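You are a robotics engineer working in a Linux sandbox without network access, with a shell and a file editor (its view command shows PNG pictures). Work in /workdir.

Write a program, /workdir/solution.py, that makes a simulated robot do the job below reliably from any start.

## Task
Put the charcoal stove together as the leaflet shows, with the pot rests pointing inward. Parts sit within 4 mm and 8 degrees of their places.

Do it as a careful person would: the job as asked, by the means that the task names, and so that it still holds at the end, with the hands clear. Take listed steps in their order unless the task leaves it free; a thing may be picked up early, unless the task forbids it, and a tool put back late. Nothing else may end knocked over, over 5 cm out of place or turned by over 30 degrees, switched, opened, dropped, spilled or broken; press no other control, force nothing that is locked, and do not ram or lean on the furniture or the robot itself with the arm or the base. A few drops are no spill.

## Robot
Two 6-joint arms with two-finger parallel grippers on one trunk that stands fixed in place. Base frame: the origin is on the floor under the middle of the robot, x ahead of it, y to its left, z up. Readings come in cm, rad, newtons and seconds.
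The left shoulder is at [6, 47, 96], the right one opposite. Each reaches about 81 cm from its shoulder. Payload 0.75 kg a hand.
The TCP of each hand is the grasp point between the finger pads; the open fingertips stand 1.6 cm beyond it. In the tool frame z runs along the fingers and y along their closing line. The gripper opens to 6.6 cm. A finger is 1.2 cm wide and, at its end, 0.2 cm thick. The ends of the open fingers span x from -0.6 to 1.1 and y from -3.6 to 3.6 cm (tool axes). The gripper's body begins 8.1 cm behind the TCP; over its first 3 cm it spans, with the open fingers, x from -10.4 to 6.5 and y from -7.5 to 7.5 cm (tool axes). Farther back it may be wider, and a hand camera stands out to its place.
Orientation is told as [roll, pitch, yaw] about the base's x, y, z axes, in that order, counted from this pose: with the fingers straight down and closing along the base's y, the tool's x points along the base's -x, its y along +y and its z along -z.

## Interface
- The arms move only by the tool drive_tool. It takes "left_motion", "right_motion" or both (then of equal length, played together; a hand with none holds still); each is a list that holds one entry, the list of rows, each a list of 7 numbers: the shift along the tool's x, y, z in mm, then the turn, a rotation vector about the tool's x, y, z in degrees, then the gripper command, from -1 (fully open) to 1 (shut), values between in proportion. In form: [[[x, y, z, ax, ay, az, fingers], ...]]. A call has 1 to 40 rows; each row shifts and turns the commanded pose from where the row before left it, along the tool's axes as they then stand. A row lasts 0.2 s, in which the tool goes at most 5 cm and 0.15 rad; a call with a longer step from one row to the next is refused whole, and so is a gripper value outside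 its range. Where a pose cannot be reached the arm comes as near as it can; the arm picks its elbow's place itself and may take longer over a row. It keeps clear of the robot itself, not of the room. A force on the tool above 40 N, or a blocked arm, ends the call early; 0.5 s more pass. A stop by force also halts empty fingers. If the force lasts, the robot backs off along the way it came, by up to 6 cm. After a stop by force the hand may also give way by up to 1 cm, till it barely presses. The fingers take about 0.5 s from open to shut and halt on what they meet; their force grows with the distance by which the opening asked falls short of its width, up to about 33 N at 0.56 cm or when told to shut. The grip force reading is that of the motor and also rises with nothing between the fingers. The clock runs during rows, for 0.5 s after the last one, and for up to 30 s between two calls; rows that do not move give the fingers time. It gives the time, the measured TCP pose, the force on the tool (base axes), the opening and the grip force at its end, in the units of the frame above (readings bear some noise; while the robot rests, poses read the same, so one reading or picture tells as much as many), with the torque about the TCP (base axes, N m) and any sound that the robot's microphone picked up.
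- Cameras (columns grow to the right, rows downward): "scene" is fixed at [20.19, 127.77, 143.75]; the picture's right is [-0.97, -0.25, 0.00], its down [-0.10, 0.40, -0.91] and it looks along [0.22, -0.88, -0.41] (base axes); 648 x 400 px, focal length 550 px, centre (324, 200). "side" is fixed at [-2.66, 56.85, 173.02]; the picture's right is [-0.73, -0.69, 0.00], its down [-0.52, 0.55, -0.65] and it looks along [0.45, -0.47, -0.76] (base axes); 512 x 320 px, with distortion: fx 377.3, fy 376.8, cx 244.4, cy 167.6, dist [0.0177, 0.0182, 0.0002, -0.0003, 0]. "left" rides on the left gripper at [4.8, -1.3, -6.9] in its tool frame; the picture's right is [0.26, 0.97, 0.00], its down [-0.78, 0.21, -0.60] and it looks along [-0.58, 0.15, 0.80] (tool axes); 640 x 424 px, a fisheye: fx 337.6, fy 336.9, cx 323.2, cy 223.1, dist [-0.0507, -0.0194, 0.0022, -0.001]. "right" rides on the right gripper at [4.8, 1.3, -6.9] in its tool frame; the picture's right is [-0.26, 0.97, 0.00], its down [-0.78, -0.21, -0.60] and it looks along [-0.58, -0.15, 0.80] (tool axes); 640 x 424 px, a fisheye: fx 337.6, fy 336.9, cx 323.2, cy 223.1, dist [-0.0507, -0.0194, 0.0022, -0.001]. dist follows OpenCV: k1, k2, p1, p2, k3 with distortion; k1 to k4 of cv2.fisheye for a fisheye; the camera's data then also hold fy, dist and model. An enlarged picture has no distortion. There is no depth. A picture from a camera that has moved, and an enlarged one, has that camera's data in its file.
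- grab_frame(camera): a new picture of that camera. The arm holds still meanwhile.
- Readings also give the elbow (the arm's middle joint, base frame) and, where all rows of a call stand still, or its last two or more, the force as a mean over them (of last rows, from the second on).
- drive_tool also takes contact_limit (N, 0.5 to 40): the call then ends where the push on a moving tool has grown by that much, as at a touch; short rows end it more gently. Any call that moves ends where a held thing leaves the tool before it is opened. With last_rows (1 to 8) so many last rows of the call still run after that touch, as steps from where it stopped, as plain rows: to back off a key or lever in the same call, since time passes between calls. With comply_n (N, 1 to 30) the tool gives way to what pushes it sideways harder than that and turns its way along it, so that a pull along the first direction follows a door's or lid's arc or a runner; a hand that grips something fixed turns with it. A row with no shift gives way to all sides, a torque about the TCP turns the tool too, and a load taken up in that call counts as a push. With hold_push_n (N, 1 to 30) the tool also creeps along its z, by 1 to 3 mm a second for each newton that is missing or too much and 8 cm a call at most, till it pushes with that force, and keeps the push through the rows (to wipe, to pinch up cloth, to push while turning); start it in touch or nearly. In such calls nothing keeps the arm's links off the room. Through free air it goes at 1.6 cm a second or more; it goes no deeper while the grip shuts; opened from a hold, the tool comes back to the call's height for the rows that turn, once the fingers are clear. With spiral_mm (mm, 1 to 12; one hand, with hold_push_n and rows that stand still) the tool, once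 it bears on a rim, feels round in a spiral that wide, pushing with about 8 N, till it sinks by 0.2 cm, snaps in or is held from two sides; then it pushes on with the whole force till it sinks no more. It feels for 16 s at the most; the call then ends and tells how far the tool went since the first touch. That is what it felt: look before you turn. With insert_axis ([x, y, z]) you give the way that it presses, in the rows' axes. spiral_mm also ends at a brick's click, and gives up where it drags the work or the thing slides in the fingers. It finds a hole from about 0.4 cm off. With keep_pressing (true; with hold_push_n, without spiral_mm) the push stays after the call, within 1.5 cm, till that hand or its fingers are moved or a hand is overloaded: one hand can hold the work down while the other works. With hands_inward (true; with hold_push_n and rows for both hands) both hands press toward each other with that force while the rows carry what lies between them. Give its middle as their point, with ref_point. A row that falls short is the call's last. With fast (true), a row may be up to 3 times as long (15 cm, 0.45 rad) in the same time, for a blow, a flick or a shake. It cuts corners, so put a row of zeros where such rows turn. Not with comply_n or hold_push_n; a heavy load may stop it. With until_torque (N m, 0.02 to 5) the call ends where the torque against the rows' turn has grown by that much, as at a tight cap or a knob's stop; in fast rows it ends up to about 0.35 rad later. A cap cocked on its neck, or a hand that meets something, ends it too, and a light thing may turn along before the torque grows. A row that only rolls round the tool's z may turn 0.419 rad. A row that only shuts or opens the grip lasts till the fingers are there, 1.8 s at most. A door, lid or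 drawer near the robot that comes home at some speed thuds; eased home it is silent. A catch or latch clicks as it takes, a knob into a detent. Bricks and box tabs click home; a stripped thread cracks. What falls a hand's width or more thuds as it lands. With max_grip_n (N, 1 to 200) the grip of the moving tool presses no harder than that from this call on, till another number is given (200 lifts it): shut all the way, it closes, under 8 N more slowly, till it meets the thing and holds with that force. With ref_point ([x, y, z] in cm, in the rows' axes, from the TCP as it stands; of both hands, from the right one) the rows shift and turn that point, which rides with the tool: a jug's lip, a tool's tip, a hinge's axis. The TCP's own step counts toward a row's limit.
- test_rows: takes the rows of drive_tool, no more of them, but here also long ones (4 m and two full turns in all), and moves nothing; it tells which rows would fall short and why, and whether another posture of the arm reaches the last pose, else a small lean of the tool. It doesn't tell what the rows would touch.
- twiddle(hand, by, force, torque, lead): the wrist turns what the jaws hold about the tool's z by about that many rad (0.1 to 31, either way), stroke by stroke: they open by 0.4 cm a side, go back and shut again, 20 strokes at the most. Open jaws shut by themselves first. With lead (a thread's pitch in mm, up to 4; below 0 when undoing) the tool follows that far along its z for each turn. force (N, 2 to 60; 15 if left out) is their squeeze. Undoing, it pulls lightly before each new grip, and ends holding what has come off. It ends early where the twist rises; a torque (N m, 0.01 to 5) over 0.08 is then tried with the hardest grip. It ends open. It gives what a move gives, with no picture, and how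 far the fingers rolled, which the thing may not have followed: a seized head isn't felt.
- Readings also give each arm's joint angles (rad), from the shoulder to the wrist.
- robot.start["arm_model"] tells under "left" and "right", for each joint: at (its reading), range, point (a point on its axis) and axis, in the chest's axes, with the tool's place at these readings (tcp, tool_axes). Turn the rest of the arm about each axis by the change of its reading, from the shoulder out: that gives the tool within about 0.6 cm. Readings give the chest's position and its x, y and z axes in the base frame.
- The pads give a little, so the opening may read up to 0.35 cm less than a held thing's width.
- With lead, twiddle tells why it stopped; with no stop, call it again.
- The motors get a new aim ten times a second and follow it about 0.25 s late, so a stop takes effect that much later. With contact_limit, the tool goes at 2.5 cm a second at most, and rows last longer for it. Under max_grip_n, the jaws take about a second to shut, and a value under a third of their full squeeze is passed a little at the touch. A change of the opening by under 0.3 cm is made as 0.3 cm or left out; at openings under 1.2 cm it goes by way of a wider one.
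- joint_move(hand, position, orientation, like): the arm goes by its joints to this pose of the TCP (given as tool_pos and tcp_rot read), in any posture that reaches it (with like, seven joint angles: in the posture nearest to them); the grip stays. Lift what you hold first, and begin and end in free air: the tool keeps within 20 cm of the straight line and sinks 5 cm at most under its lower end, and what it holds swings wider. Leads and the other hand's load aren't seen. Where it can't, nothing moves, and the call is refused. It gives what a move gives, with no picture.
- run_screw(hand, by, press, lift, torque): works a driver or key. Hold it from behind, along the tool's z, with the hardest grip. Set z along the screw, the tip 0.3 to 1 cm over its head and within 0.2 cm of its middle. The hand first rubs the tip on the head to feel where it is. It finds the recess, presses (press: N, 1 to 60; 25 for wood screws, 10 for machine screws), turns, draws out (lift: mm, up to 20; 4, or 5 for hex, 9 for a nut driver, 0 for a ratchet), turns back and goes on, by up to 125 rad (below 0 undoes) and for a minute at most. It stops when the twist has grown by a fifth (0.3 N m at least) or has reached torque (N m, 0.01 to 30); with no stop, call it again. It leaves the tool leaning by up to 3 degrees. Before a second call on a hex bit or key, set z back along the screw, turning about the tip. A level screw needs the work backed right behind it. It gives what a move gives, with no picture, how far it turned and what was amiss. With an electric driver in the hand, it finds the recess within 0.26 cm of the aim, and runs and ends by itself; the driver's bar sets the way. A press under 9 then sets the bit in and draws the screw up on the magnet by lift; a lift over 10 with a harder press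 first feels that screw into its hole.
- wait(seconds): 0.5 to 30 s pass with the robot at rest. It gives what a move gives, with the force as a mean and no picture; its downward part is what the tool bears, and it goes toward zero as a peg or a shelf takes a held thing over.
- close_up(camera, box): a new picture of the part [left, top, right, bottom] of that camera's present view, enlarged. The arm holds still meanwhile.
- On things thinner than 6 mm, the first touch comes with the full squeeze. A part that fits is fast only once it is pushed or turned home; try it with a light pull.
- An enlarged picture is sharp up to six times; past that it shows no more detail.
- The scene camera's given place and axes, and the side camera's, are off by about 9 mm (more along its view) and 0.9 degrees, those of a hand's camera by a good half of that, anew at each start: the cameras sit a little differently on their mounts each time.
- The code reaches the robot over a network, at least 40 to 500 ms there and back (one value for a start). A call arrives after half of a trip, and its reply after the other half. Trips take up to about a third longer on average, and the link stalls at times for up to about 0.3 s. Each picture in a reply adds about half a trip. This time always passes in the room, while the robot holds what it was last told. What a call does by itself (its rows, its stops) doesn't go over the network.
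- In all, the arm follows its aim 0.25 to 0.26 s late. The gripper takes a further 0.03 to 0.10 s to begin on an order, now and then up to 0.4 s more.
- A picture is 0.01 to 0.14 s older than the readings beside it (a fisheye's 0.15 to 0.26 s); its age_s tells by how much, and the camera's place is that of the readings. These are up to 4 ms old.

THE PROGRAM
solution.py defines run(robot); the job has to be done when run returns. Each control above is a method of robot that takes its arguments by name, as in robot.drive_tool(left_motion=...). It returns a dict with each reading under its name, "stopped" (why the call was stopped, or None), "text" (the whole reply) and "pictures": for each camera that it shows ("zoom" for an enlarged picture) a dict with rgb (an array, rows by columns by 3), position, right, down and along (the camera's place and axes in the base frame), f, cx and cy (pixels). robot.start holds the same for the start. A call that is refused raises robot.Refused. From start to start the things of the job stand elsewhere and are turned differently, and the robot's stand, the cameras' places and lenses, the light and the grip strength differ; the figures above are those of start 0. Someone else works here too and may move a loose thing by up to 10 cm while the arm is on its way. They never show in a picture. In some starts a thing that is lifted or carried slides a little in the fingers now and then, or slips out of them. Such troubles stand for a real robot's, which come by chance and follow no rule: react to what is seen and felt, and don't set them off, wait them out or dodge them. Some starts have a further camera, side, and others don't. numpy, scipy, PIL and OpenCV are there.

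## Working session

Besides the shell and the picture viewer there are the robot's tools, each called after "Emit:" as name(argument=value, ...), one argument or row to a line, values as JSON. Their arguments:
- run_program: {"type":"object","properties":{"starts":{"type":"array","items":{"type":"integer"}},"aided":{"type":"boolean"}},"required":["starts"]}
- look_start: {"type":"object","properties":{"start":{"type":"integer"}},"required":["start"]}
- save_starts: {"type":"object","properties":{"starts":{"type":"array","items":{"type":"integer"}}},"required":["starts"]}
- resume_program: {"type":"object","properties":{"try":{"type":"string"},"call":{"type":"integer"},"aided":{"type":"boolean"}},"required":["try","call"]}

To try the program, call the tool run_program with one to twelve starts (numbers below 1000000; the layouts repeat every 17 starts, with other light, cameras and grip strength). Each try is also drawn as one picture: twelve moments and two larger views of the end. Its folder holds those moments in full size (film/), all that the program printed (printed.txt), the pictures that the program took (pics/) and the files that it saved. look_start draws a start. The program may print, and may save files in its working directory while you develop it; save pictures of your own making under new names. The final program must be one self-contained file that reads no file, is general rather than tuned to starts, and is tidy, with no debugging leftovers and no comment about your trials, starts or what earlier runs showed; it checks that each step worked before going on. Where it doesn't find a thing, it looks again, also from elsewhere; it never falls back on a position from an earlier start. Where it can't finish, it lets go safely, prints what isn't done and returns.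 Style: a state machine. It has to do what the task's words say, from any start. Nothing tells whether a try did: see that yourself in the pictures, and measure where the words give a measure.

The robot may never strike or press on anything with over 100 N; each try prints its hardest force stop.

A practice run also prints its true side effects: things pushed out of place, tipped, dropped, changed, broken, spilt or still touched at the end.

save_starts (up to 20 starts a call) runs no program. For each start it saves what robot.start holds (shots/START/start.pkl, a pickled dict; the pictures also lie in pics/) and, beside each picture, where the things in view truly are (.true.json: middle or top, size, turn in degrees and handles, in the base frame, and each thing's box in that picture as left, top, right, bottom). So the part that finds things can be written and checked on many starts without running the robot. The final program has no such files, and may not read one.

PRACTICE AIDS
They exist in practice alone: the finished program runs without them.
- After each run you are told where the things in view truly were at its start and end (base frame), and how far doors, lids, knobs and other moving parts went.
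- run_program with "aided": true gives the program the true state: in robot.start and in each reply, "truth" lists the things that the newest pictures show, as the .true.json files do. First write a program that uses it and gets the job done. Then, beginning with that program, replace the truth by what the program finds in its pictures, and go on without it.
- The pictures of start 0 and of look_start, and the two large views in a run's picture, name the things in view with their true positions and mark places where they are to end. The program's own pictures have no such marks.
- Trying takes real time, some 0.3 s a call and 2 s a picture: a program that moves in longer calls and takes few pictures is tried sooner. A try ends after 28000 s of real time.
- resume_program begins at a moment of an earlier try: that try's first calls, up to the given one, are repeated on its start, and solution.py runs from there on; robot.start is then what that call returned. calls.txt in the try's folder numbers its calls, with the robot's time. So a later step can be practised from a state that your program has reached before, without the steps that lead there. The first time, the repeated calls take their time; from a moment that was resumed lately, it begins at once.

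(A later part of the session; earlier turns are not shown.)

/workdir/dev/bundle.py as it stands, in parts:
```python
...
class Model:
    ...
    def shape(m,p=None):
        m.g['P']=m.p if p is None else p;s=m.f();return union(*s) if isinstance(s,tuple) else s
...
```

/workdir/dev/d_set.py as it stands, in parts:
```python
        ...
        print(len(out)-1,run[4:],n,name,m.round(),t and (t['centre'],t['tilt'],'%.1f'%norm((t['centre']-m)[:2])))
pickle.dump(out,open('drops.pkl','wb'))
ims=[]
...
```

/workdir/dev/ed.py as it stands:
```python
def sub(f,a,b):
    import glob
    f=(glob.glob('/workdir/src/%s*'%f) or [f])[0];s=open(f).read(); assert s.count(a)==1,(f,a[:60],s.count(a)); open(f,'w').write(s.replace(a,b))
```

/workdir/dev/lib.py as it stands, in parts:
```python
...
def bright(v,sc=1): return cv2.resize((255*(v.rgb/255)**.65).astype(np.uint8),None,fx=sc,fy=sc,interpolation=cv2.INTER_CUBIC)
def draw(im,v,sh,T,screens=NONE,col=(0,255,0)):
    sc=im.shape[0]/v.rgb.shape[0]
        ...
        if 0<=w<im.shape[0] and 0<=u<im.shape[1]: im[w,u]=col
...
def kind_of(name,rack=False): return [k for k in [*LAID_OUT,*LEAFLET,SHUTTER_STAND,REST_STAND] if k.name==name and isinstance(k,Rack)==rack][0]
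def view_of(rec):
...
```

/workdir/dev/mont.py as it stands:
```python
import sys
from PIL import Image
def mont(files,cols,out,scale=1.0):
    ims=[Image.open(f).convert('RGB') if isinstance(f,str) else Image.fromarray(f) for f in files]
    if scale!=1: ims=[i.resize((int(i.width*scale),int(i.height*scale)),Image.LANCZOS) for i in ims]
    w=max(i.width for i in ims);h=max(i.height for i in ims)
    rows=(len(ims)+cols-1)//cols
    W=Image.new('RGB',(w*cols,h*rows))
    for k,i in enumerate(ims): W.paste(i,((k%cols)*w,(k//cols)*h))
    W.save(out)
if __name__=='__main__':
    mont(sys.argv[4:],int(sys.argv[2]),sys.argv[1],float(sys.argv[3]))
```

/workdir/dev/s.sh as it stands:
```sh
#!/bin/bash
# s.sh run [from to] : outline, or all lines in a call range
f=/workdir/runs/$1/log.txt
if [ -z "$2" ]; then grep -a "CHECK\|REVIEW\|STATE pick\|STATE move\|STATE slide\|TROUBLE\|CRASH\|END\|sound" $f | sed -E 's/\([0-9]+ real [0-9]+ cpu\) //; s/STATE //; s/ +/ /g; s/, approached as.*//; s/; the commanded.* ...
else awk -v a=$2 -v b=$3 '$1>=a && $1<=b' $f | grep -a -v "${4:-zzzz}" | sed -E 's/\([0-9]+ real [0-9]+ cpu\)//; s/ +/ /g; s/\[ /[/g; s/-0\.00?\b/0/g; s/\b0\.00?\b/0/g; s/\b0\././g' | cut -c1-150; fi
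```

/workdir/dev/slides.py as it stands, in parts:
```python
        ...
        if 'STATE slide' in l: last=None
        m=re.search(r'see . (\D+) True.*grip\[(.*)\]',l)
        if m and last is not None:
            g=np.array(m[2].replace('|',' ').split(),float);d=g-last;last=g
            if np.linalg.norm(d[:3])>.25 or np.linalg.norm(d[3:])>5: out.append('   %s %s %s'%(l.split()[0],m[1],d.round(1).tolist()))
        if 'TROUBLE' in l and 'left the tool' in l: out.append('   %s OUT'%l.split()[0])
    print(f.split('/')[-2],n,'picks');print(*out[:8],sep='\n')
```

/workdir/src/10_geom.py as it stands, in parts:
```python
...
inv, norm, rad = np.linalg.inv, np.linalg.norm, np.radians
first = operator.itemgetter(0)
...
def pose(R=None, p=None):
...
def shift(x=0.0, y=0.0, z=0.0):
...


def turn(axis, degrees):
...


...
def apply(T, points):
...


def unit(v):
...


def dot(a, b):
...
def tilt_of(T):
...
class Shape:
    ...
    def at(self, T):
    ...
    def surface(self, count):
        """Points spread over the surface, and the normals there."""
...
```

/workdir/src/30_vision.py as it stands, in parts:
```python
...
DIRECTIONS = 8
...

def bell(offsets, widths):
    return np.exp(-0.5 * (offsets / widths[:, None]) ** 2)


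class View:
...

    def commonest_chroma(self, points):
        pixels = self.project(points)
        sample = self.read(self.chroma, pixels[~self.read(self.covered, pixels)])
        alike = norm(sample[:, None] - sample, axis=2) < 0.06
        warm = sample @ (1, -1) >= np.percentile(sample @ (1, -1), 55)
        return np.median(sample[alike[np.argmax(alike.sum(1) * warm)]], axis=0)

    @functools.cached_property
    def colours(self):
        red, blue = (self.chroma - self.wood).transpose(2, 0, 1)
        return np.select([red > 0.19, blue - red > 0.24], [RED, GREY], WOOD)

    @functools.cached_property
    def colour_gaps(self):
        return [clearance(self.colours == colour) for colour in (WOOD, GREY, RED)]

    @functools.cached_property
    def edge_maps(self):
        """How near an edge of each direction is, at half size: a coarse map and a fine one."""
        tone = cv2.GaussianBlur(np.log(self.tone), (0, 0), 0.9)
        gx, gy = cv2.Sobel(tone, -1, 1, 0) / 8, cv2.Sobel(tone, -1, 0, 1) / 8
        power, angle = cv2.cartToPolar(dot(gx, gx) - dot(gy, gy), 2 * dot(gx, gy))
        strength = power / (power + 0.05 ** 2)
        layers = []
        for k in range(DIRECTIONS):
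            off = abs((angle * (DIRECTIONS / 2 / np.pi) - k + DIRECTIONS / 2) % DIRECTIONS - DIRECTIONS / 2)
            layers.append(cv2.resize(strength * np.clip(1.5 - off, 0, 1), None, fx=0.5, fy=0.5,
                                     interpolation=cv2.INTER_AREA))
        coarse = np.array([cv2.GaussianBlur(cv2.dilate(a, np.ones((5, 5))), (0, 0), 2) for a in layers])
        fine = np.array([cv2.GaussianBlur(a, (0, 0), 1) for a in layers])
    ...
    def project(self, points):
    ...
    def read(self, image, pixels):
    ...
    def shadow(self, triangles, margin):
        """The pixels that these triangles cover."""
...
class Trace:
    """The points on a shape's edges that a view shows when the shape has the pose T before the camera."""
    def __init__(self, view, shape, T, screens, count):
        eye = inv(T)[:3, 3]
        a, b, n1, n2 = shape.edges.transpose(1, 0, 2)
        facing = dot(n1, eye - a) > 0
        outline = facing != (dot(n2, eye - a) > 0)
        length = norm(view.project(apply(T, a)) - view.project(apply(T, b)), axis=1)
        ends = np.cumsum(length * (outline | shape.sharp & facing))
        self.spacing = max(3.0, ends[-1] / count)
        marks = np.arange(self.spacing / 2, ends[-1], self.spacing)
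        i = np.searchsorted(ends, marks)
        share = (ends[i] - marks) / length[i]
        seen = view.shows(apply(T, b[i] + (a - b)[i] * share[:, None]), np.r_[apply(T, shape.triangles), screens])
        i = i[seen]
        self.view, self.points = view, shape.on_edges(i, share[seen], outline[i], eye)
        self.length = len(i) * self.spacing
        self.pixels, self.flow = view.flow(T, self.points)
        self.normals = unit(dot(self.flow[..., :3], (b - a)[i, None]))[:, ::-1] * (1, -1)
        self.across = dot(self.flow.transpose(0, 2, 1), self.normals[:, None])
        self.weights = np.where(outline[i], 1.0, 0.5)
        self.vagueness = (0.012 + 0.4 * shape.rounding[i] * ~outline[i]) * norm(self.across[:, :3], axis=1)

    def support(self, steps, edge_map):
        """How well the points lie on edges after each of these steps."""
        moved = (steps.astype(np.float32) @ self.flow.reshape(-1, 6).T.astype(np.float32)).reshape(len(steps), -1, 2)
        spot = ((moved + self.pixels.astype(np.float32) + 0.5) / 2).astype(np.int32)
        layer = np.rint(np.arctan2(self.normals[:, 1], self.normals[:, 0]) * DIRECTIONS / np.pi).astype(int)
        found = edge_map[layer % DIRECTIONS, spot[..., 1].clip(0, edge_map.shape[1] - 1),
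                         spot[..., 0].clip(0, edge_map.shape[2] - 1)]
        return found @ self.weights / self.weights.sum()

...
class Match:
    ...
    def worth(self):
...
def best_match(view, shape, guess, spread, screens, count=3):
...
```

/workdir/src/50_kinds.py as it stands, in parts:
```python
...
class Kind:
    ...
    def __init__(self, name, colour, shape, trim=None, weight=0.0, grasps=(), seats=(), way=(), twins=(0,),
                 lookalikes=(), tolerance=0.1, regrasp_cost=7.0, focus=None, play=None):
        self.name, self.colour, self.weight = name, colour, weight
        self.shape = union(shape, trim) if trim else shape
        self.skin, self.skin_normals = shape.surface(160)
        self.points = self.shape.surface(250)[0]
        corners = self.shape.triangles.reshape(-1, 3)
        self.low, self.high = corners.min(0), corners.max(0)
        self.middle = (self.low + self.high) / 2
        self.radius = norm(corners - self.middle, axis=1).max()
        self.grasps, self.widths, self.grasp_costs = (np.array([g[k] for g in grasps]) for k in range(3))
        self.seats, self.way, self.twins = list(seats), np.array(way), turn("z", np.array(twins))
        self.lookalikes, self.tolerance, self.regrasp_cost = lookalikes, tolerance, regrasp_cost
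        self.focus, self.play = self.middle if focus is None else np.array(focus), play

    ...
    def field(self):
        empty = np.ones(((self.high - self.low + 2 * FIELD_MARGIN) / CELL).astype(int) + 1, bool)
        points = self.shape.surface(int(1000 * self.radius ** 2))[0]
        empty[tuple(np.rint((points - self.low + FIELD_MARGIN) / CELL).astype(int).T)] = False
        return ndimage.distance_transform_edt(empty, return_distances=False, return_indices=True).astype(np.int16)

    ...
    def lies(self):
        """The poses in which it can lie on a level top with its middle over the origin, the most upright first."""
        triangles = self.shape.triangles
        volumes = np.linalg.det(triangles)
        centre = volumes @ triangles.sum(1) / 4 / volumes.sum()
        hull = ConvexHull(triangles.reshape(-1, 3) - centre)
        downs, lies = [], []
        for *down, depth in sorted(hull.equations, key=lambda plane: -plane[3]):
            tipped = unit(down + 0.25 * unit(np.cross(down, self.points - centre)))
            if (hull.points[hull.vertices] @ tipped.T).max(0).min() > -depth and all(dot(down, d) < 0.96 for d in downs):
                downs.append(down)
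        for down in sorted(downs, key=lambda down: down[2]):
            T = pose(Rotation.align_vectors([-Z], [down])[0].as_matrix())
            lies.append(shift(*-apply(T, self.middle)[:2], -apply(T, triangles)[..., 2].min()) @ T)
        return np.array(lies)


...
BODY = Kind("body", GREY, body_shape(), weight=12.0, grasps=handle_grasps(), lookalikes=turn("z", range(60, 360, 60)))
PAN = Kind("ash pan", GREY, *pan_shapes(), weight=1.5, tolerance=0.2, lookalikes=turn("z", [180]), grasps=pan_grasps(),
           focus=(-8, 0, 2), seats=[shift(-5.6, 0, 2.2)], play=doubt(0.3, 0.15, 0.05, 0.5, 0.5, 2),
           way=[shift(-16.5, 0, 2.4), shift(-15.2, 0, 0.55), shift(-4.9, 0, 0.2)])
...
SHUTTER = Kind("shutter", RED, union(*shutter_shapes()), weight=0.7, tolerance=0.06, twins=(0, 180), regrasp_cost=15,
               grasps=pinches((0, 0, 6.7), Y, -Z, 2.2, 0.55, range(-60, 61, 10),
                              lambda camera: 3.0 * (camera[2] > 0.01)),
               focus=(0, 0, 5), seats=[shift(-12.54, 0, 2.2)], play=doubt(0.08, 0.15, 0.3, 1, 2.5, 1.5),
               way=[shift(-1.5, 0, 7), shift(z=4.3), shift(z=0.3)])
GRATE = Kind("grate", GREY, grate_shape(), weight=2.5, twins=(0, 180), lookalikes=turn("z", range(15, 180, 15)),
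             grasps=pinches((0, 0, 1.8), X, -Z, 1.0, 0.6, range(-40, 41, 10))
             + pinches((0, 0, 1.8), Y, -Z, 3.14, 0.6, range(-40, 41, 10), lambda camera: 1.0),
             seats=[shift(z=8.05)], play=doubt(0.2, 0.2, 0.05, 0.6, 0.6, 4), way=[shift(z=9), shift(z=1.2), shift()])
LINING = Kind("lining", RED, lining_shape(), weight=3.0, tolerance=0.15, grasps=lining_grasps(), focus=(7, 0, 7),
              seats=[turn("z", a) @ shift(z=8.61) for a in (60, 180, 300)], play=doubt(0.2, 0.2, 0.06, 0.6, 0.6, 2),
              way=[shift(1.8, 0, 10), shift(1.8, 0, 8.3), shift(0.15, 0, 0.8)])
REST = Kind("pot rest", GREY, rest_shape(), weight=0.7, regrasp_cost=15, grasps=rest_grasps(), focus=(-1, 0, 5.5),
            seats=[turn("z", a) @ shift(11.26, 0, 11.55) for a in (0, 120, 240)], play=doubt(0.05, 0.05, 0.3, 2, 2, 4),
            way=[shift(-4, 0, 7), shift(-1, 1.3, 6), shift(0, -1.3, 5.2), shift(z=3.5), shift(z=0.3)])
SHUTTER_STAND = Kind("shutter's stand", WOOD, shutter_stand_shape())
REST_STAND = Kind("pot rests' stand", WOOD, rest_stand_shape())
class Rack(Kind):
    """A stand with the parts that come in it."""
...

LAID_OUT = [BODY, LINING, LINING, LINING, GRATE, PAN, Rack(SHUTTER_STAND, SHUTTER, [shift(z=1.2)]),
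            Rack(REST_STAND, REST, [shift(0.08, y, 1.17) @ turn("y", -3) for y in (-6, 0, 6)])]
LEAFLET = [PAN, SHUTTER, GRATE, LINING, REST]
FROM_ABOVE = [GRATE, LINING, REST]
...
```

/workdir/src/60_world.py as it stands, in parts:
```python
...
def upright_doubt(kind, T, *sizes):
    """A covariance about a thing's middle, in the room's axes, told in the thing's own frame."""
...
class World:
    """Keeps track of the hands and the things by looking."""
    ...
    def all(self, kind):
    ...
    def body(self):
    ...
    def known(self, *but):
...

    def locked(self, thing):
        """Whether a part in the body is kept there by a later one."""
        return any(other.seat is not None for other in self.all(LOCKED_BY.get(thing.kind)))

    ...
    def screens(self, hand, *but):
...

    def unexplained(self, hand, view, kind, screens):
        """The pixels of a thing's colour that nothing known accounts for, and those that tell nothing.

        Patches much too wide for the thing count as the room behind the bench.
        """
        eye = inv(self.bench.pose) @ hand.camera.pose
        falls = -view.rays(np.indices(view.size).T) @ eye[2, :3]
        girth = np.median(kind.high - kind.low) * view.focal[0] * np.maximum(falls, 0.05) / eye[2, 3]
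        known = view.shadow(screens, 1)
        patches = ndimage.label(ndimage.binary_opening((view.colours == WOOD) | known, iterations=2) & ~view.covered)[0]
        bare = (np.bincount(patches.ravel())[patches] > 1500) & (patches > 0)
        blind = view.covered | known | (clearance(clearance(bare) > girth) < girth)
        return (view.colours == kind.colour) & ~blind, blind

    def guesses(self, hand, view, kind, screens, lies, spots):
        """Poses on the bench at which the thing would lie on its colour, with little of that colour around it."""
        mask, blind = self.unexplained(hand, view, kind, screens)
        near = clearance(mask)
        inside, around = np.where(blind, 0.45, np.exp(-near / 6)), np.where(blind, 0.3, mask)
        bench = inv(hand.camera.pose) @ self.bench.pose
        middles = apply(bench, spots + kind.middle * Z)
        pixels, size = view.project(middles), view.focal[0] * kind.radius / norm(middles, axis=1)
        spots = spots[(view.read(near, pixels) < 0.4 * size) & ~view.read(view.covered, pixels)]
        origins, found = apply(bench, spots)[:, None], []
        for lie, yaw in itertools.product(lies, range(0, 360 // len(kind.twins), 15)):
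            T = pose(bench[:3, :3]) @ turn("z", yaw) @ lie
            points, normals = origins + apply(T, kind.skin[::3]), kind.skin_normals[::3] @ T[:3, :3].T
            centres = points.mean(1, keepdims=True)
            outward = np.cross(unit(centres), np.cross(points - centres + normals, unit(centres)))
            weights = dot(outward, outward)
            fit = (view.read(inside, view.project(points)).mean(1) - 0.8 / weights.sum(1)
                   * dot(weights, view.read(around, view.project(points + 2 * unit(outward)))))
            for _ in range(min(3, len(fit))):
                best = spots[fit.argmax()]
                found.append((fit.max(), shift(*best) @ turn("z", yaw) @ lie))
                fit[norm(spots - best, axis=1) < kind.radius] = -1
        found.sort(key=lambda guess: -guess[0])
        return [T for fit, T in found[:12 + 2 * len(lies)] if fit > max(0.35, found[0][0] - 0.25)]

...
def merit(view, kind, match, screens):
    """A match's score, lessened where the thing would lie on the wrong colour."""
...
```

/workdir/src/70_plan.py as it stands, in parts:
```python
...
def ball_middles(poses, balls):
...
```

```bash
cd /workdir; python3 - <<'E'
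s=open('dev/slides.py').read()
s=s.replace("        m=re.search","        if 'fingers [' in l and \"', 0.0,\" in l: t0=int(l.split()[1][:-1])\n        m=re.search").replace("(l.split()[0],m[1],","(l.split()[0]+' +%ds'%(int(l.split()[1][:-1])-t0),m[1],").replace("OUT'%l.split()[0]","OUT'%(l.split()[0]+' +%ds'%(int(l.split()[1][:-1])-t0))")
open('dev/slides.py','w').write(s)
E
python3 dev/slides.py 023 022_start3 022_start17 021 020 014 | uniq; dev/s.sh 019_start3 60 66 | cut -c1-120; dev/s.sh 022_start3 137 143 | cut -c1-120
```

```text
014_start1 7 picks
   62 +21s ash pan [0.2, 0.1, -0.6, 1.4, 8.1, 1.4]
   64 +25s ash pan [-0.2, -0.1, 0.6, -1.4, -6.2, -1.2]
   76 +37s ash pan [0.2, 0.1, -0.5, 2.4, 7.4, 3.0]
   274 +2s lining [0.1, 0.0, -0.3, 0.8, 1.5, 3.1]
   320 +2s pot rest [0.1, -0.1, 0.1, -2.3, 7.1, 0.8]
   340 +24s pot rest [0.1, 0.0, -0.2, -1.5, 3.9, 0.5]
014_start3 1 picks
   53 +20s grate [0.1, 0.0, 0.4, 0.3, -0.8, 0.1]
014_start4 3 picks
   60 +24s ash pan [0.2, 0.1, -0.6, 0.9, 7.9, 1.3]
   62 +28s ash pan [-0.2, -0.1, 0.5, -0.9, -7.7, -1.3]
   76 +46s ash pan [0.2, 0.1, -0.6, 0.9, 7.8, 1.3]
   78 +50s ash pan [-0.2, -0.0, 0.5, -1.0, -7.5, -1.2]
   90 +65s ash pan [0.2, 0.1, -0.6, 2.1, 7.6, 2.8]
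   92 +70s ash pan [-0.2, -0.0, 0.6, -1.6, -6.7, -2.3]
   102 +83s ash pan [0.2, 0.1, -0.6, 0.9, 7.5, 1.4]
   129 +11s shutter [0.1, -0.0, 0.2, -0.6, 0.4, 0.1]
014_start9 1 picks
   43 +2s ash pan [0.4, -0.0, -0.2, -0.1, -0.2, -0.3]
   61 +32s ash pan [0.2, 0.0, -0.5, 0.7, 7.6, 1.1]
   63 +37s ash pan [-0.2, -0.0, 0.5, -0.5, -5.7, -1.1]
   79 +60s ash pan [0.2, 0.1, -0.6, 0.8, 7.2, 1.1]
   81 +66s ash pan [-0.2, -0.0, 0.5, -0.8, -5.5, -1.2]
   99 +91s ash pan [0.2, 0.1, -0.6, 0.7, 7.0, 1.2]
   101 +96s ash pan [-0.2, -0.1, 0.5, -0.5, -5.6, -1.1]
   125 +129s ash pan [0.2, 0.1, -0.6, 0.8, 6.6, 0.9]
020_start3 0 picks

021_start3 0 picks

022_start17 11 picks
   291 +6s OUT
   393 +28s lining [0.3, 0.0, 0.4, -0.5, 3.6, 0.8]
   452 +2s pot rest [0.2, 0.0, -0.2, 0.2, 2.2, -0.2]
   486 +3s pot rest [0.2, 0.0, -0.2, -1.0, -0.1, -0.3]
022_start3 10 picks
   141 +9s shutter [0.1, 0.0, 0.6, -0.6, 0.4, -0.1]
   215 +13s grate [0.0, 0.0, 0.5, 0.5, -0.5, -0.1]
   349 +9s lining [0.4, -0.0, 0.1, 3.7, 1.8, 0.9]
   391 +2s pot rest [-0.1, 0.0, -0.3, 0.3, 7.0, 0.6]
   393 +12s pot rest [-0.1, -0.0, 0.4, -0.5, 6.8, 0.0]
   418 +2s pot rest [-0.1, 0.0, -0.2, -0.4, 2.8, 0.6]
023_start19 7 picks
   87 +3s OUT
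   145 +2s lining [0.0, 0.1, -0.2, 0.3, 1.7, 0.5]
   164 +2s lining [0.2, 0.1, -0.4, -0.3, 0.6, 0.4]
   167 +6s lining [0.1, 0.1, 0.7, 1.1, -0.8, -0.7]
023_start20 7 picks
   43 +3s OUT
   171 +14s lining [-0.0, 0.0, 0.4, -1.0, 0.1, -0.1]
023_start21 7 picks
   45 +3s OUT
   80 +2s pot rest [0.2, 0.0, -0.2, -0.6, 0.4, -0.3]
   107 +2s pot rest [0.2, -0.0, -0.3, -0.0, 3.2, 0.0]
   177 +2s OUT
023_start23 7 picks

023_start24 7 picks

023_start27 7 picks
   61 +2s pot rest [0.1, 0.0, -0.3, -0.5, 0.3, -0.5]
   174 +2s lining [0.1, 0.2, -0.3, 0.8, 0.1, 0.3]
60 144s move r [34.5 -4.7 79.9] err [-.12 -.15 -.49] F [. . -5.]
61 144s see r grate True [.77] [.07 .02 .01|.5 .1 .2] grip[-.04 -.07 -.09|-.1 -.5 -.2]
61 144s STATE put 
63 159s move r [47.3 -52.6 80.4] err [-. .7 -.15] F [1. . -2.]
64 159s see r grate True [.32 .79] [.01 -.02 -.84|.1 .3 -.1] grip[-.04 -.08 .75|-.4 -.6 -.1]
65 161s move r [47.4 -53.2 82. ] err [.03 .04 .06] F [. . -6.]
66 161s see r grate True [.82] [0 0 0|0 0 0] grip[-.04 -.08 .75|-.4 -.5 -.1]
66 161s off beside .09 short .66
137 254s fingers [('r', 0, 2.13, 23.9)]
138 256s move r [37.1 -39.7 87.4] err [-.09 .04 .08] F [. . -5.]
139 256s see r shutter True [.82] [.03 .03 .01|.5 -.1 0] grip[.01 0 .04|.5 .1 0]
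139 256s STATE put 
140 263s move r [40. -4.6 90.8] err [.2 -.27 -.17] F [. . 1.]
141 263s see r shutter True [.44 .78] [.01 -.04 -.62|-.6 -.4 .1] grip[.11 0 .66|-.1 .5 -.1]
141 263s see r body True [.72] [-.08 .02 .06|.2 0 0] 
142 265s move r [41.2 -4.4 89.5] err [-.04 -.12 -.06] F [-5. -5. -.]
143 265s see r shutter True [.8] [0 0 0|0 .1 0] grip[.11 0 .66|-.1 .4 -.1]
143 265s see r body True [.74] [.02 -.02 0|.1 0 0] 
143 265s off beside .19 short .56
```

```bash
cd /workdir/dev; cat > ../src/65_hunt.py <<'E'


# ---------------------------------------------------------------- finding a part that may lie anyhow

class Sight:
    """What one picture tells about poses of a lost thing."""

    def __init__(self, world, hand, view, thing):
        self.view, self.kind, self.back = view, thing.kind, inv(hand.camera.pose)
        self.screens = world.screens(hand, thing)
        unlike = [other for other in world.known() if other.kind.colour != thing.kind.colour]
        mask, blind = world.unexplained(hand, view, thing.kind, self.screens, world.screens(hand, thing, *unlike))
        self.stain = cv2.GaussianBlur(np.select([mask, blind], [1.0, 0.0], -0.6), (0, 0), 2)
        self.depth = np.full(mask.shape, 999, np.float32)
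        for other in world.known(thing):
            points = apply(self.back @ other.pose, other.kind.cloud)
            column, row = np.clip(np.rint(view.project(points)).astype(int), 0, view.size - 1).T
            np.minimum.at(self.depth, (row, column), norm(points, axis=1).astype(np.float32))
        self.depth = np.where(view.covered, 0, cv2.erode(self.depth, np.ones((3, 3))))

    def spot(self, points):
        """The pixels of points before the camera, and whether they are in sight."""
        pixels = self.view.project(points)
        return pixels, norm(points, axis=-1) < self.view.read(self.depth, pixels) + 1.0

    def chance(self, places):
        """How likely the thing is to be near each place."""
        pixels, shown = self.spot(apply(self.back, places))
        return np.interp(self.view.read(self.stain, pixels) * shown, (-0.5, 0, 0.5), (0.02, 0.15, 1))

    def evidence(self, poses):
        """How much of the thing's colour and edges is where each of the poses would have them."""
        kind, view, poses = self.kind, self.view, (self.back @ poses).astype(np.float32)
        turned = lambda vectors: vectors.astype(np.float32) @ poses[:, :3, :3].swapaxes(1, 2)
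        points = turned(kind.skin[::2]) + poses[:, None, :3, 3]
        pixels, shown = self.spot(points)
        area = np.maximum(-dot(turned(kind.skin_normals[::2]), unit(points)), 0)
        colour = 4 * (view.read(self.stain, pixels) * shown * area).mean(1)
        points, along, n1, n2 = map(turned, kind.creases)
        points += poses[:, None, :3, 3]
        pixels, shown = self.spot(points)
        run = view.project(points + 0.1 * along) - pixels
        layer = np.rint(np.arctan2(run[..., 0], -run[..., 1]) * DIRECTIONS / np.pi).astype(int) % DIRECTIONS
        column, row = np.moveaxis(np.clip(pixels + 0.5, 0, view.size - 1).astype(int) // 2, -1, 0)
        faces = (dot(n1, points) < 0).astype(int) + (dot(n2, points) < 0)
        length = np.array([0, 1, 0.5])[faces] * shown * np.sqrt(1.001 - dot(along, unit(points)) ** 2)
        return colour + 8 * ((sum(view.edge_maps)[layer, row, column] - 0.15) * length).mean(1)

    def match(self, T):
        """The merit and the match of the thing near a pose."""
        spread = upright_doubt(self.kind, T, 0.3, 3)
        match = best_match(self.view, self.kind.shape, self.back @ T, spread, self.screens)
        return merit(self.view, self.kind, match, self.screens) * min(1, match.length / 150), match


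class Hunt:
    """Lets a lost thing fall onto the known ones in thought, and breeds the poses that fit the pictures best."""
    CORNER, STEP = np.array([10, -84]), 0.3

    def __init__(self, world, thing):
        self.kind, self.sights, self.random = thing.kind, [], np.random.default_rng(0)
        self.heights = np.full((300, 560), world.bench.pose[2, 3])
        for other in world.known(thing):
            points = apply(other.pose, other.kind.cloud)
            np.maximum.at(self.heights, self.cells(points), points[:, 2])
        self.niches = world.niches(thing)

    def cells(self, points):
        cells = ((points[..., :2] - self.CORNER) / self.STEP).astype(int)
        return tuple(np.moveaxis(cells.clip(0, np.array(self.heights.shape) - 1), -1, 0))

    def landed(self, turns, centres):
        """The poses in which the thing, turned so and with its centre over these places, just touches."""
        poses = np.tile(np.eye(4), (len(turns), 1, 1))
        poses[:, :3, :3], poses[:, :3, 3] = turns, centres - turns @ self.kind.centre
        points = ball_middles(poses, np.r_[self.kind.creases[0][::2], self.kind.points[::6]])
        poses[:, 2, 3] += (self.heights[self.cells(points)] - points[..., 2]).max(1)
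        return poses

    def centres(self, poses):
        return poses[:, :3, :3] @ self.kind.centre + poses[:, :3, 3]

    def evidence(self, poses):
        return np.mean([sight.evidence(poses) for sight in self.sights], axis=0)

    def climb(self, poses, worth, angles, stride):
        """Shakes the poses, and keeps each change that adds to the worth."""
        best = worth(poses)
        for angle in angles:
            turns, steps = angle * self.random.normal(size=(2, len(poses), 3)) * self.random.random((2, len(poses), 3))
            shaken = self.landed(Rotation.from_rotvec(turns).as_matrix() @ poses[:, :3, :3],
                                 self.centres(poses) + stride * steps)
            value = worth(shaken)
            poses, best = np.where((value > best)[:, None, None], shaken, poses), np.maximum(value, best)
        return poses

    def likeliest(self, point, reach):
        """The few poses within about reach of a point that the pictures speak for most, the best first."""
        places = np.dstack([np.indices(self.heights.shape).transpose(1, 2, 0) * self.STEP + self.CORNER, self.heights])
        chance = np.max([np.prod([sight.chance(places + z * Z) for sight in self.sights], 0) for z in (0.6, 2, 4)], 0)
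        chance = ndimage.gaussian_filter(chance, 0.25 * self.kind.radius / self.STEP)
        chance = (chance * np.exp(-(norm((places - point)[..., :2], axis=2) / reach) ** 2)).ravel()
        centres = self.random.choice(places.reshape(-1, 3), 5000, p=chance / chance.sum())
        poses = self.landed(Rotation.from_quat(self.random.normal(size=(5000, 4))).as_matrix(), centres)
        poses = self.climb(poses, lambda poses: -self.centres(poses)[:, 2], np.geomspace(0.4, 0.1, 30), 0)
        for count, angle, rounds in ((600, 0.3, 15), (150, 0.2, 40), (40, 0.1, 80)):
            poses = poses[np.argsort(-self.evidence(poses))[:count]]
            poses = self.climb(poses, self.evidence, np.geomspace(angle, angle / 2, rounds), 3.5)
        poses, found = np.array([*poses, *self.niches]), []
        for T in poses[np.argsort(-self.evidence(poses))]:
            if all(norm(apply(T - other, self.kind.points), axis=1).max() > 1.5 for other in found):
                found.append(T)
        return found[:4]
E
cat > /tmp/e.py <<'E'
from ed import sub
sub('50','''    @functools.cached_property
    def field(self):''','''    @functools.cached_property
    def cloud(self):
        return self.shape.surface(int(1000 * self.radius ** 2))[0]

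    @functools.cached_property
    def creases(self):
        """Points spread along the sharp edges: their places, the edges' directions and the normals of both faces."""
        a, b, n1, n2 = self.shape.edges[self.shape.sharp].transpose(1, 0, 2)
        ends = np.cumsum(norm(b - a, axis=1))
        marks = (np.arange(110) + 0.5) * ends[-1] / 110
        i = np.searchsorted(ends, marks)
        return b[i] - unit(b - a)[i] * (ends[i] - marks)[:, None], unit(b - a)[i], n1[i], n2[i]

    @functools.cached_property
    def field(self):''')
sub('50','''        points = self.shape.surface(int(1000 * self.radius ** 2))[0]
        empty[tuple(np.rint((points - self.low''','''        empty[tuple(np.rint((self.cloud - self.low''')
sub('50','''        triangles = self.shape.triangles
        volumes = np.linalg.det(triangles)
        centre = volumes @ triangles.sum(1) / 4 / volumes.sum()
''','''        triangles, centre = self.shape.triangles, self.centre
''')
sub('50','''        self.radius = norm(''','''        volumes = np.linalg.det(self.shape.triangles)
        self.centre = volumes @ self.shape.triangles.sum(1) / 4 / volumes.sum()
        self.radius = norm(''')
sub('60','''    def unexplained(self, hand, view, kind, screens):
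        """The pixels of a thing's colour that nothing known accounts for, and those that tell nothing.
''','''    def unexplained(self, hand, view, kind, screens, alike):
        """The pixels of a thing's colour that the known things alike don't account for, and those that tell nothing.
''')
sub('60','''blind = view.covered | known | (''','''blind = view.covered | view.shadow(alike, 1) | (''')
sub('60','''self.unexplained(hand, view, kind, screens)''','''self.unexplained(hand, view, kind, screens, screens)''')
sub('60','''    def locked(self, thing):''','''    def niches(self, thing):
        """The poses in the body and in a stand that a thing may have slid into."""
        kind = thing.kind
        poses = [self.body.pose @ seat @ T for seat in kind.seats for T in (shift(), kind.way[-1])]
        poses += [stand.pose @ T for rack in RACKS if rack.part is kind for stand in self.all(rack.stand)
                  for T in rack.places]
        return [T for T in poses if all(norm(apply(T, kind.middle) - other.middle) > 1 for other in self.known(thing))]

    def locked(self, thing):''')
sub('50','''LAID_OUT = [BODY, LINING, LINING, LINING, GRATE, PAN, Rack(SHUTTER_STAND, SHUTTER, [shift(z=1.2)]),
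            Rack(REST_STAND, REST, [shift(0.08, y, 1.17) @ turn("y", -3) for y in (-6, 0, 6)])]
''','''RACKS = [Rack(SHUTTER_STAND, SHUTTER, [shift(z=1.2)]),
         Rack(REST_STAND, REST, [shift(0.08, y, 1.17) @ turn("y", -3) for y in (-6, 0, 6)])]
LAID_OUT = [BODY, LINING, LINING, LINING, GRATE, PAN, *RACKS]
''')
E
PYTHONPATH=. python3 /tmp/e.py; cat > d_hunt.py <<'E'
from lib import *
from types import SimpleNamespace as NS
cv2.setNumThreads(1)
D=pickle.load(open('drops.pkl','rb'));ims=[]
def fake(d,rec):
    h,op,cam,T,things=rec['after'];C=T@cam;W=World.__new__(World);W.bench=NS(pose=d['bench'])
    W.things=[NS(kind=kind_of(k,r),pose=C@P,lost=False,parent=None,middle=apply(C@P,kind_of(k,r).middle),i=i) for i,(k,r,P) in enumerate(things)]
    W.known=lambda *but:[t for t in W.things if not any(t is b for b in but)]
    return W,NS(camera=NS(pose=C))
for i in map(int,sys.argv[2:]):
    d=D[i];x=NS(kind=kind_of(d['name']));t0=time.time();S=[]
    for rec in d['recs']: W,h=fake(d,rec);S.append(Sight(W,h,view_of(rec),x))
    H=Hunt(W,x);H.sights=S;c=np.array(d['truth']['centre']);F=H.likeliest(apply(d['T'],x.kind.middle),18)
    M=np.array([[s.match(T)[0] for s in S] for T in F]);T=F[0]
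    e=[min(norm(apply(T,x.kind.middle)-t['centre']) for t in d['all']) for T in F]
    print(i,d['name'],'err',np.array(e).round(1),'tilt %.0f/%s'%(tilt_of(T),d['truth']['tilt']),'ev',H.evidence(np.array(F)),'merit',M[0],'%.0fs'%(time.time()-t0),flush=True)
    s=S[M[0].argmax()];v=s.view;im=draw(bright(v,2),v,x.kind.shape,s.back@T,s.screens);u=2*v.project(apply(s.back@T,x.kind.middle));z=300 if d['name'] in('pot rest','shutter') else 500
    g=cv2.dilate((im==(0,255,0)).all(2).astype(np.uint8),np.ones((2,2)));im[g>0]=(0,255,0)
    im=cv2.resize(cv2.getRectSubPix(im,(z,z),tuple(map(float,np.clip(u,0,2*v.size)))),(200,200),interpolation=cv2.INTER_AREA);cv2.putText(im,str(i),(3,15),0,.55,(255,255,0),2);ims.append(im)
mont(ims,5,'/workdir/pics/%s.png'%sys.argv[1])
E
export OPENBLAS_NUM_THREADS=1; timeout 550 python3 d_hunt.py a $(seq 0 14) > /tmp/a.txt 2>&1 & timeout 550 python3 d_hunt.py b $(seq 15 29) > /tmp/b.txt 2>&1; wait; cat /tmp/a.txt /tmp/b.txt | sed -E 's/ +/ /g'
```

```text
0 shutter err [ 0.4 0.4 0.8 14.2] tilt 102/100 ev [4.74 4.72 4.23 0.74] merit [0.89 0.84 0.88] 4s
1 pot rest err [ 0.3 0.6 1. 27.5] tilt 99/102 ev [3.91 3.42 3.35 0.78] merit [0.81 0.8 0.82] 4s
2 pot rest err [0.5 0.2 0.6 0.4] tilt 89/90 ev [3.02 2.84 2.76 0.49] merit [0.91 0.83 0.86] 4s
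3 grate err [ 0.2 0.3 27. ] tilt 0/0 ev [4.34 4.27 0.38] merit [0.71 0.78 0.77] 4s
4 lining err [ 0.3 16.3 27.2 24.3] tilt 69/71 ev [4.4 0.15 0.12 0.01] merit [0.82 0.83 0.74] 3s
5 pot rest err [ 1.3 1.6 1.9 15.3] tilt 89/89 ev [3.42 3.18 3.16 0.67] merit [0.81 0.9 0.89] 4s
6 pot rest err [13.4 1.5 12.7 19.2] tilt 78/180 ev [3.39 3.09 3.01 2.75] merit [0.67 0.67 0.61] 4s
7 pot rest err [ 1.2 1.3 15.5 25.7] tilt 88/89 ev [3.99 3.88 0.7 0.66] merit [0.83 0.83 0.81] 4s
8 lining err [ 1.5 1.7 27.2 18. ] tilt 71/71 ev [3.93 3.53 0.54 0.33] merit [0.82 0.81 0.85] 4s
9 pot rest err [23.7 23.8 22.9 23.4] tilt 92/72 ev [3. 2.86 2.83 2.82] merit [0.51 0.65 0.65] 4s
10 pot rest err [21. 20.5 17.1 19.8] tilt 149/90 ev [2.68 2.43 2.38 2.37] merit [0.64 0.57 0.65] 4s
11 pot rest err [ 0.3 0.3 27.1 0.9] tilt 179/180 ev [3.07 2.89 2.74 2.65] merit [0.5 0.8 0.69] 4s
12 grate err [ 0.3 0.4 20. ] tilt 1/0 ev [3.87 3.78 0.09] merit [0.69 0.76 0.71] 4s
13 lining err [0.3 0.6 1.4 1.1] tilt 60/58 ev [4.01 3.51 3.2 3.13] merit [0.83 0.8 0.83] 4s
14 shutter err [ 0.6 0.5 3.6 34.5] tilt 114/116 ev [4.67 4.52 0.79 0.62] merit [0.86 0.8 0.79] 4s
15 pot rest err [ 0.5 15.8 12.8 0.4] tilt 89/89 ev [3.36 2.98 2.91 2.74] merit [0.79 0.83 0.84] 4s
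16 pot rest err [12.8 14.8 0.5 1.3] tilt 155/103 ev [2.95 2.87 2.59 2.38] merit [0.76 0.39 0.74] 4s
17 pot rest err [0.7 0.8 1.1 0.7] tilt 97/89 ev [3.63 3.6 3.1 2.98] merit [0.84 0.72 0.77] 4s
18 shutter err [ 0.6 0.6 11.9 31.3] tilt 85/84 ev [3.99 3.95 0.58 0.1 ] merit [0.82 0.76 0.84] 4s
19 pot rest err [ 1. 18.3 0.8 19.7] tilt 179/180 ev [3.09 2.97 2.81 2.66] merit [0.62 0.75 0.78] 4s
20 pot rest err [29. 21.8 21.9 17.1] tilt 147/119 ev [2.49 2.4 2.39 2.37] merit [0.55 0.79 0.53] 4s
21 pot rest err [3.7 5.4 3.8 3.3] tilt 167/89 ev [2.7 2.47 2.4 2.39] merit [0.85 0.69 0.59] 4s
22 grate err [1.7 0.6 0.5 1.9] tilt 146/34 ev [3.1 3.03 2.95 2.81] merit [0.13 0.53 0.77] 5s
23 shutter err [ 0.7 0.7 11.2 44.7] tilt 90/84 ev [1.64 1.63 0.65 0.11] merit [0.73 0.44 0.7 ] 4s
24 pot rest err [0.3 0.4 0.5 0.3] tilt 120/128 ev [3.28 3.08 2.99 2.72] merit [0.73 0.76 0.79] 4s
25 pot rest err [ 0.4 0.9 0.5 33. ] tilt 85/89 ev [4.2 3.79 3.72 0.2 ] merit [0.82 0.75 0.84] 4s
26 pot rest err [ 0.4 0.3 31.4 20.4] tilt 89/126 ev [3.92 3.5 0.45 0.37] merit [0.7 0.81 0.8 ] 4s
27 grate err [ 0.6 0.7 20.3] tilt 1/0 ev [4.02 3.81 0.89] merit [0.78 0.72 0.75] 4s
28 lining err [ 1.3 31.2 33.7 23. ] tilt 71/71 ev [ 4.2 0.04 -0. -0.01] merit [0.86 0.85 0.84] 4s
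29 lining err [2.5 2.5 3. 3.2] tilt 28/46 ev [2.13 2.09 2.08 2.07] merit [0.43 0.43 0.36] 4s
```

```bash
cd /workdir/dev; cat > /tmp/e.py <<'E'
from ed import sub
sub('30','''        self.across = dot(''','''        self.layers = layer_of(self.normals)
        self.across = dot(''')
sub('30','''        layer = np.rint(np.arctan2(self.normals[:, 1], self.normals[:, 0]) * DIRECTIONS / np.pi).astype(int)
        found = edge_map[layer % DIRECTIONS, spot''','''        found = edge_map[self.layers, spot''')
sub('30','''def bell(''','''def layer_of(normals):
    """The layer of an edge map that holds edges with these normals."""
    return np.rint(np.arctan2(normals[..., 1], normals[..., 0]) * DIRECTIONS / np.pi).astype(int) % DIRECTIONS


def bell(''')
sub('65','''        self.depth = np.full(mask.shape, 999, np.float32)
''','''        self.depth, explained = np.full(mask.shape, 999, np.float32), np.zeros_like(view.edge_maps[0])
''')
sub('65','''        self.depth = np.where(view.covered''','''            trace = Trace(view, other.kind.shape, self.back @ other.pose, self.screens, 2000)
            explained[(trace.layers, *trace.pixels.astype(int).T[::-1] // 2)] = 1
        explained = ndimage.maximum_filter(explained, (3, 9, 9), mode=("wrap", "nearest", "nearest"))
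        self.edges = (sum(view.edge_maps) - 0.3) * (1 - 0.9 * explained)
        self.depth = np.where(view.covered''')
sub('65','''        layer = np.rint(np.arctan2(run[..., 0], -run[..., 1]) * DIRECTIONS / np.pi).astype(int) % DIRECTIONS
''','')
sub('65','''colour + 8 * ((sum(view.edge_maps)[layer, row, column] - 0.15) * length).mean(1)''','''colour + 4 * (self.edges[layer_of(run[..., ::-1] * (1, -1)), row, column] * length).mean(1)''')
E
PYTHONPATH=. python3 /tmp/e.py; cat > d.sh <<'E'
export OPENBLAS_NUM_THREADS=1; timeout 550 python3 d_hunt.py a $1 > /tmp/a.txt 2>&1 & timeout 550 python3 d_hunt.py b $2 > /tmp/b.txt 2>&1; wait; cat /tmp/a.txt /tmp/b.txt | sed -E 's/ +/ /g; s/\b0\././g'
E
bash d.sh "2 6 9 10 11 16 20 21 22 29" "15 17 19 23 24 26"
```

```text
2 pot rest err [.4 .7 3. .4] tilt 89/90 ev [1.45 1.31 1.24 .19] merit [.91 .83 .86] 4s
6 pot rest err [ 1.6 19.1 19.1 28.4] tilt 179/180 ev [1.29 1.23 1.14 1.1 ] merit [.66 .56 .69] 3s
9 pot rest err [23.7 22.8 23.6 23.8] tilt 91/72 ev [1.39 1.32 1.3 1.27] merit [.49 .65 .65] 3s
10 pot rest err [41.5 41.6 32.9 44.9] tilt 97/90 ev [.84 .81 .81 .8 ] merit [.44 .35 . ] 4s
11 pot rest err [.2 .3 1. .3] tilt 179/180 ev [1.34 1.24 1.21 1.14] merit [.5 .8 .7] 4s
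16 pot rest err [.2 3.5 .5 .9] tilt 98/103 ev [1.15 1.05 1.04 1.04] merit [.9 .84 . ] 4s
20 pot rest err [17.2 22. 17.5 22. ] tilt 127/119 ev [1.01 .99 .97 .96] merit [.56 .47 .43] 4s
21 pot rest err [3.6 .7 3.9 3.7] tilt 166/89 ev [1.35 1.18 1.13 1.12] merit [.86 .68 .59] 4s
22 grate err [ 1.7 .8 42.3 43.4] tilt 145/34 ev [1.14 1.14 1.11 1.09] merit [.13 .53 .78] 4s
29 lining err [2.5 2.3 2.7 2.1] tilt 80/46 ev [1.16 1.15 1.13 1.12] merit [.33 .21 .42] 4s
15 pot rest err [ .5 1. .4 33.4] tilt 90/89 ev [1.61 1.39 1.28 . ] merit [.77 .83 .83] 4s
17 pot rest err [.5 .4 1.5 1.4] tilt 72/89 ev [1.73 1.67 1.43 1.42] merit [.66 .65 .56] 4s
19 pot rest err [ 1.2 1. 27.2 27.6] tilt 178/180 ev [1.4 1.21 1.16 1.14] merit [.62 .73 .78] 4s
23 shutter err [ .7 .4 11.2 44.7] tilt 88/84 ev [ .89 .89 -.09 -.27] merit [.79 .49 .73] 4s
24 pot rest err [.4 .5 .7 1.2] tilt 119/128 ev [1.59 1.47 1.42 1.37] merit [.71 .74 .79] 4s
26 pot rest err [ .4 .4 29.1 20.4] tilt 91/126 ev [ 1.99 1.72 . -.1 ] merit [.7 .81 .81] 4s
```

```bash
cd /workdir/dev; cat > d_mask.py <<'E'
import sys;A=sys.argv[1:];sys.argv[1:]=[]
exec(open('d_hunt.py').read().split('for i in map')[0])
for i in map(int,A):
    d=D[i];x=NS(kind=kind_of(d['name']))
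    for rec in d['recs']:
        W,h=fake(d,rec);s=Sight(W,h,view_of(rec),x);im=bright(s.view).astype(float)
        im[s.stain>.4]=im[s.stain>.4]*.5+(0,127,0);im[abs(s.stain)<.05]*=(.6,.6,1);ims.append(cv2.resize(im.astype(np.uint8),None,fx=.7,fy=.7))
mont(ims,3,'/workdir/pics/a.png')
E
timeout 100 python3 d_mask.py 10 17 22 29 && echo ok
```

```text
ok
```

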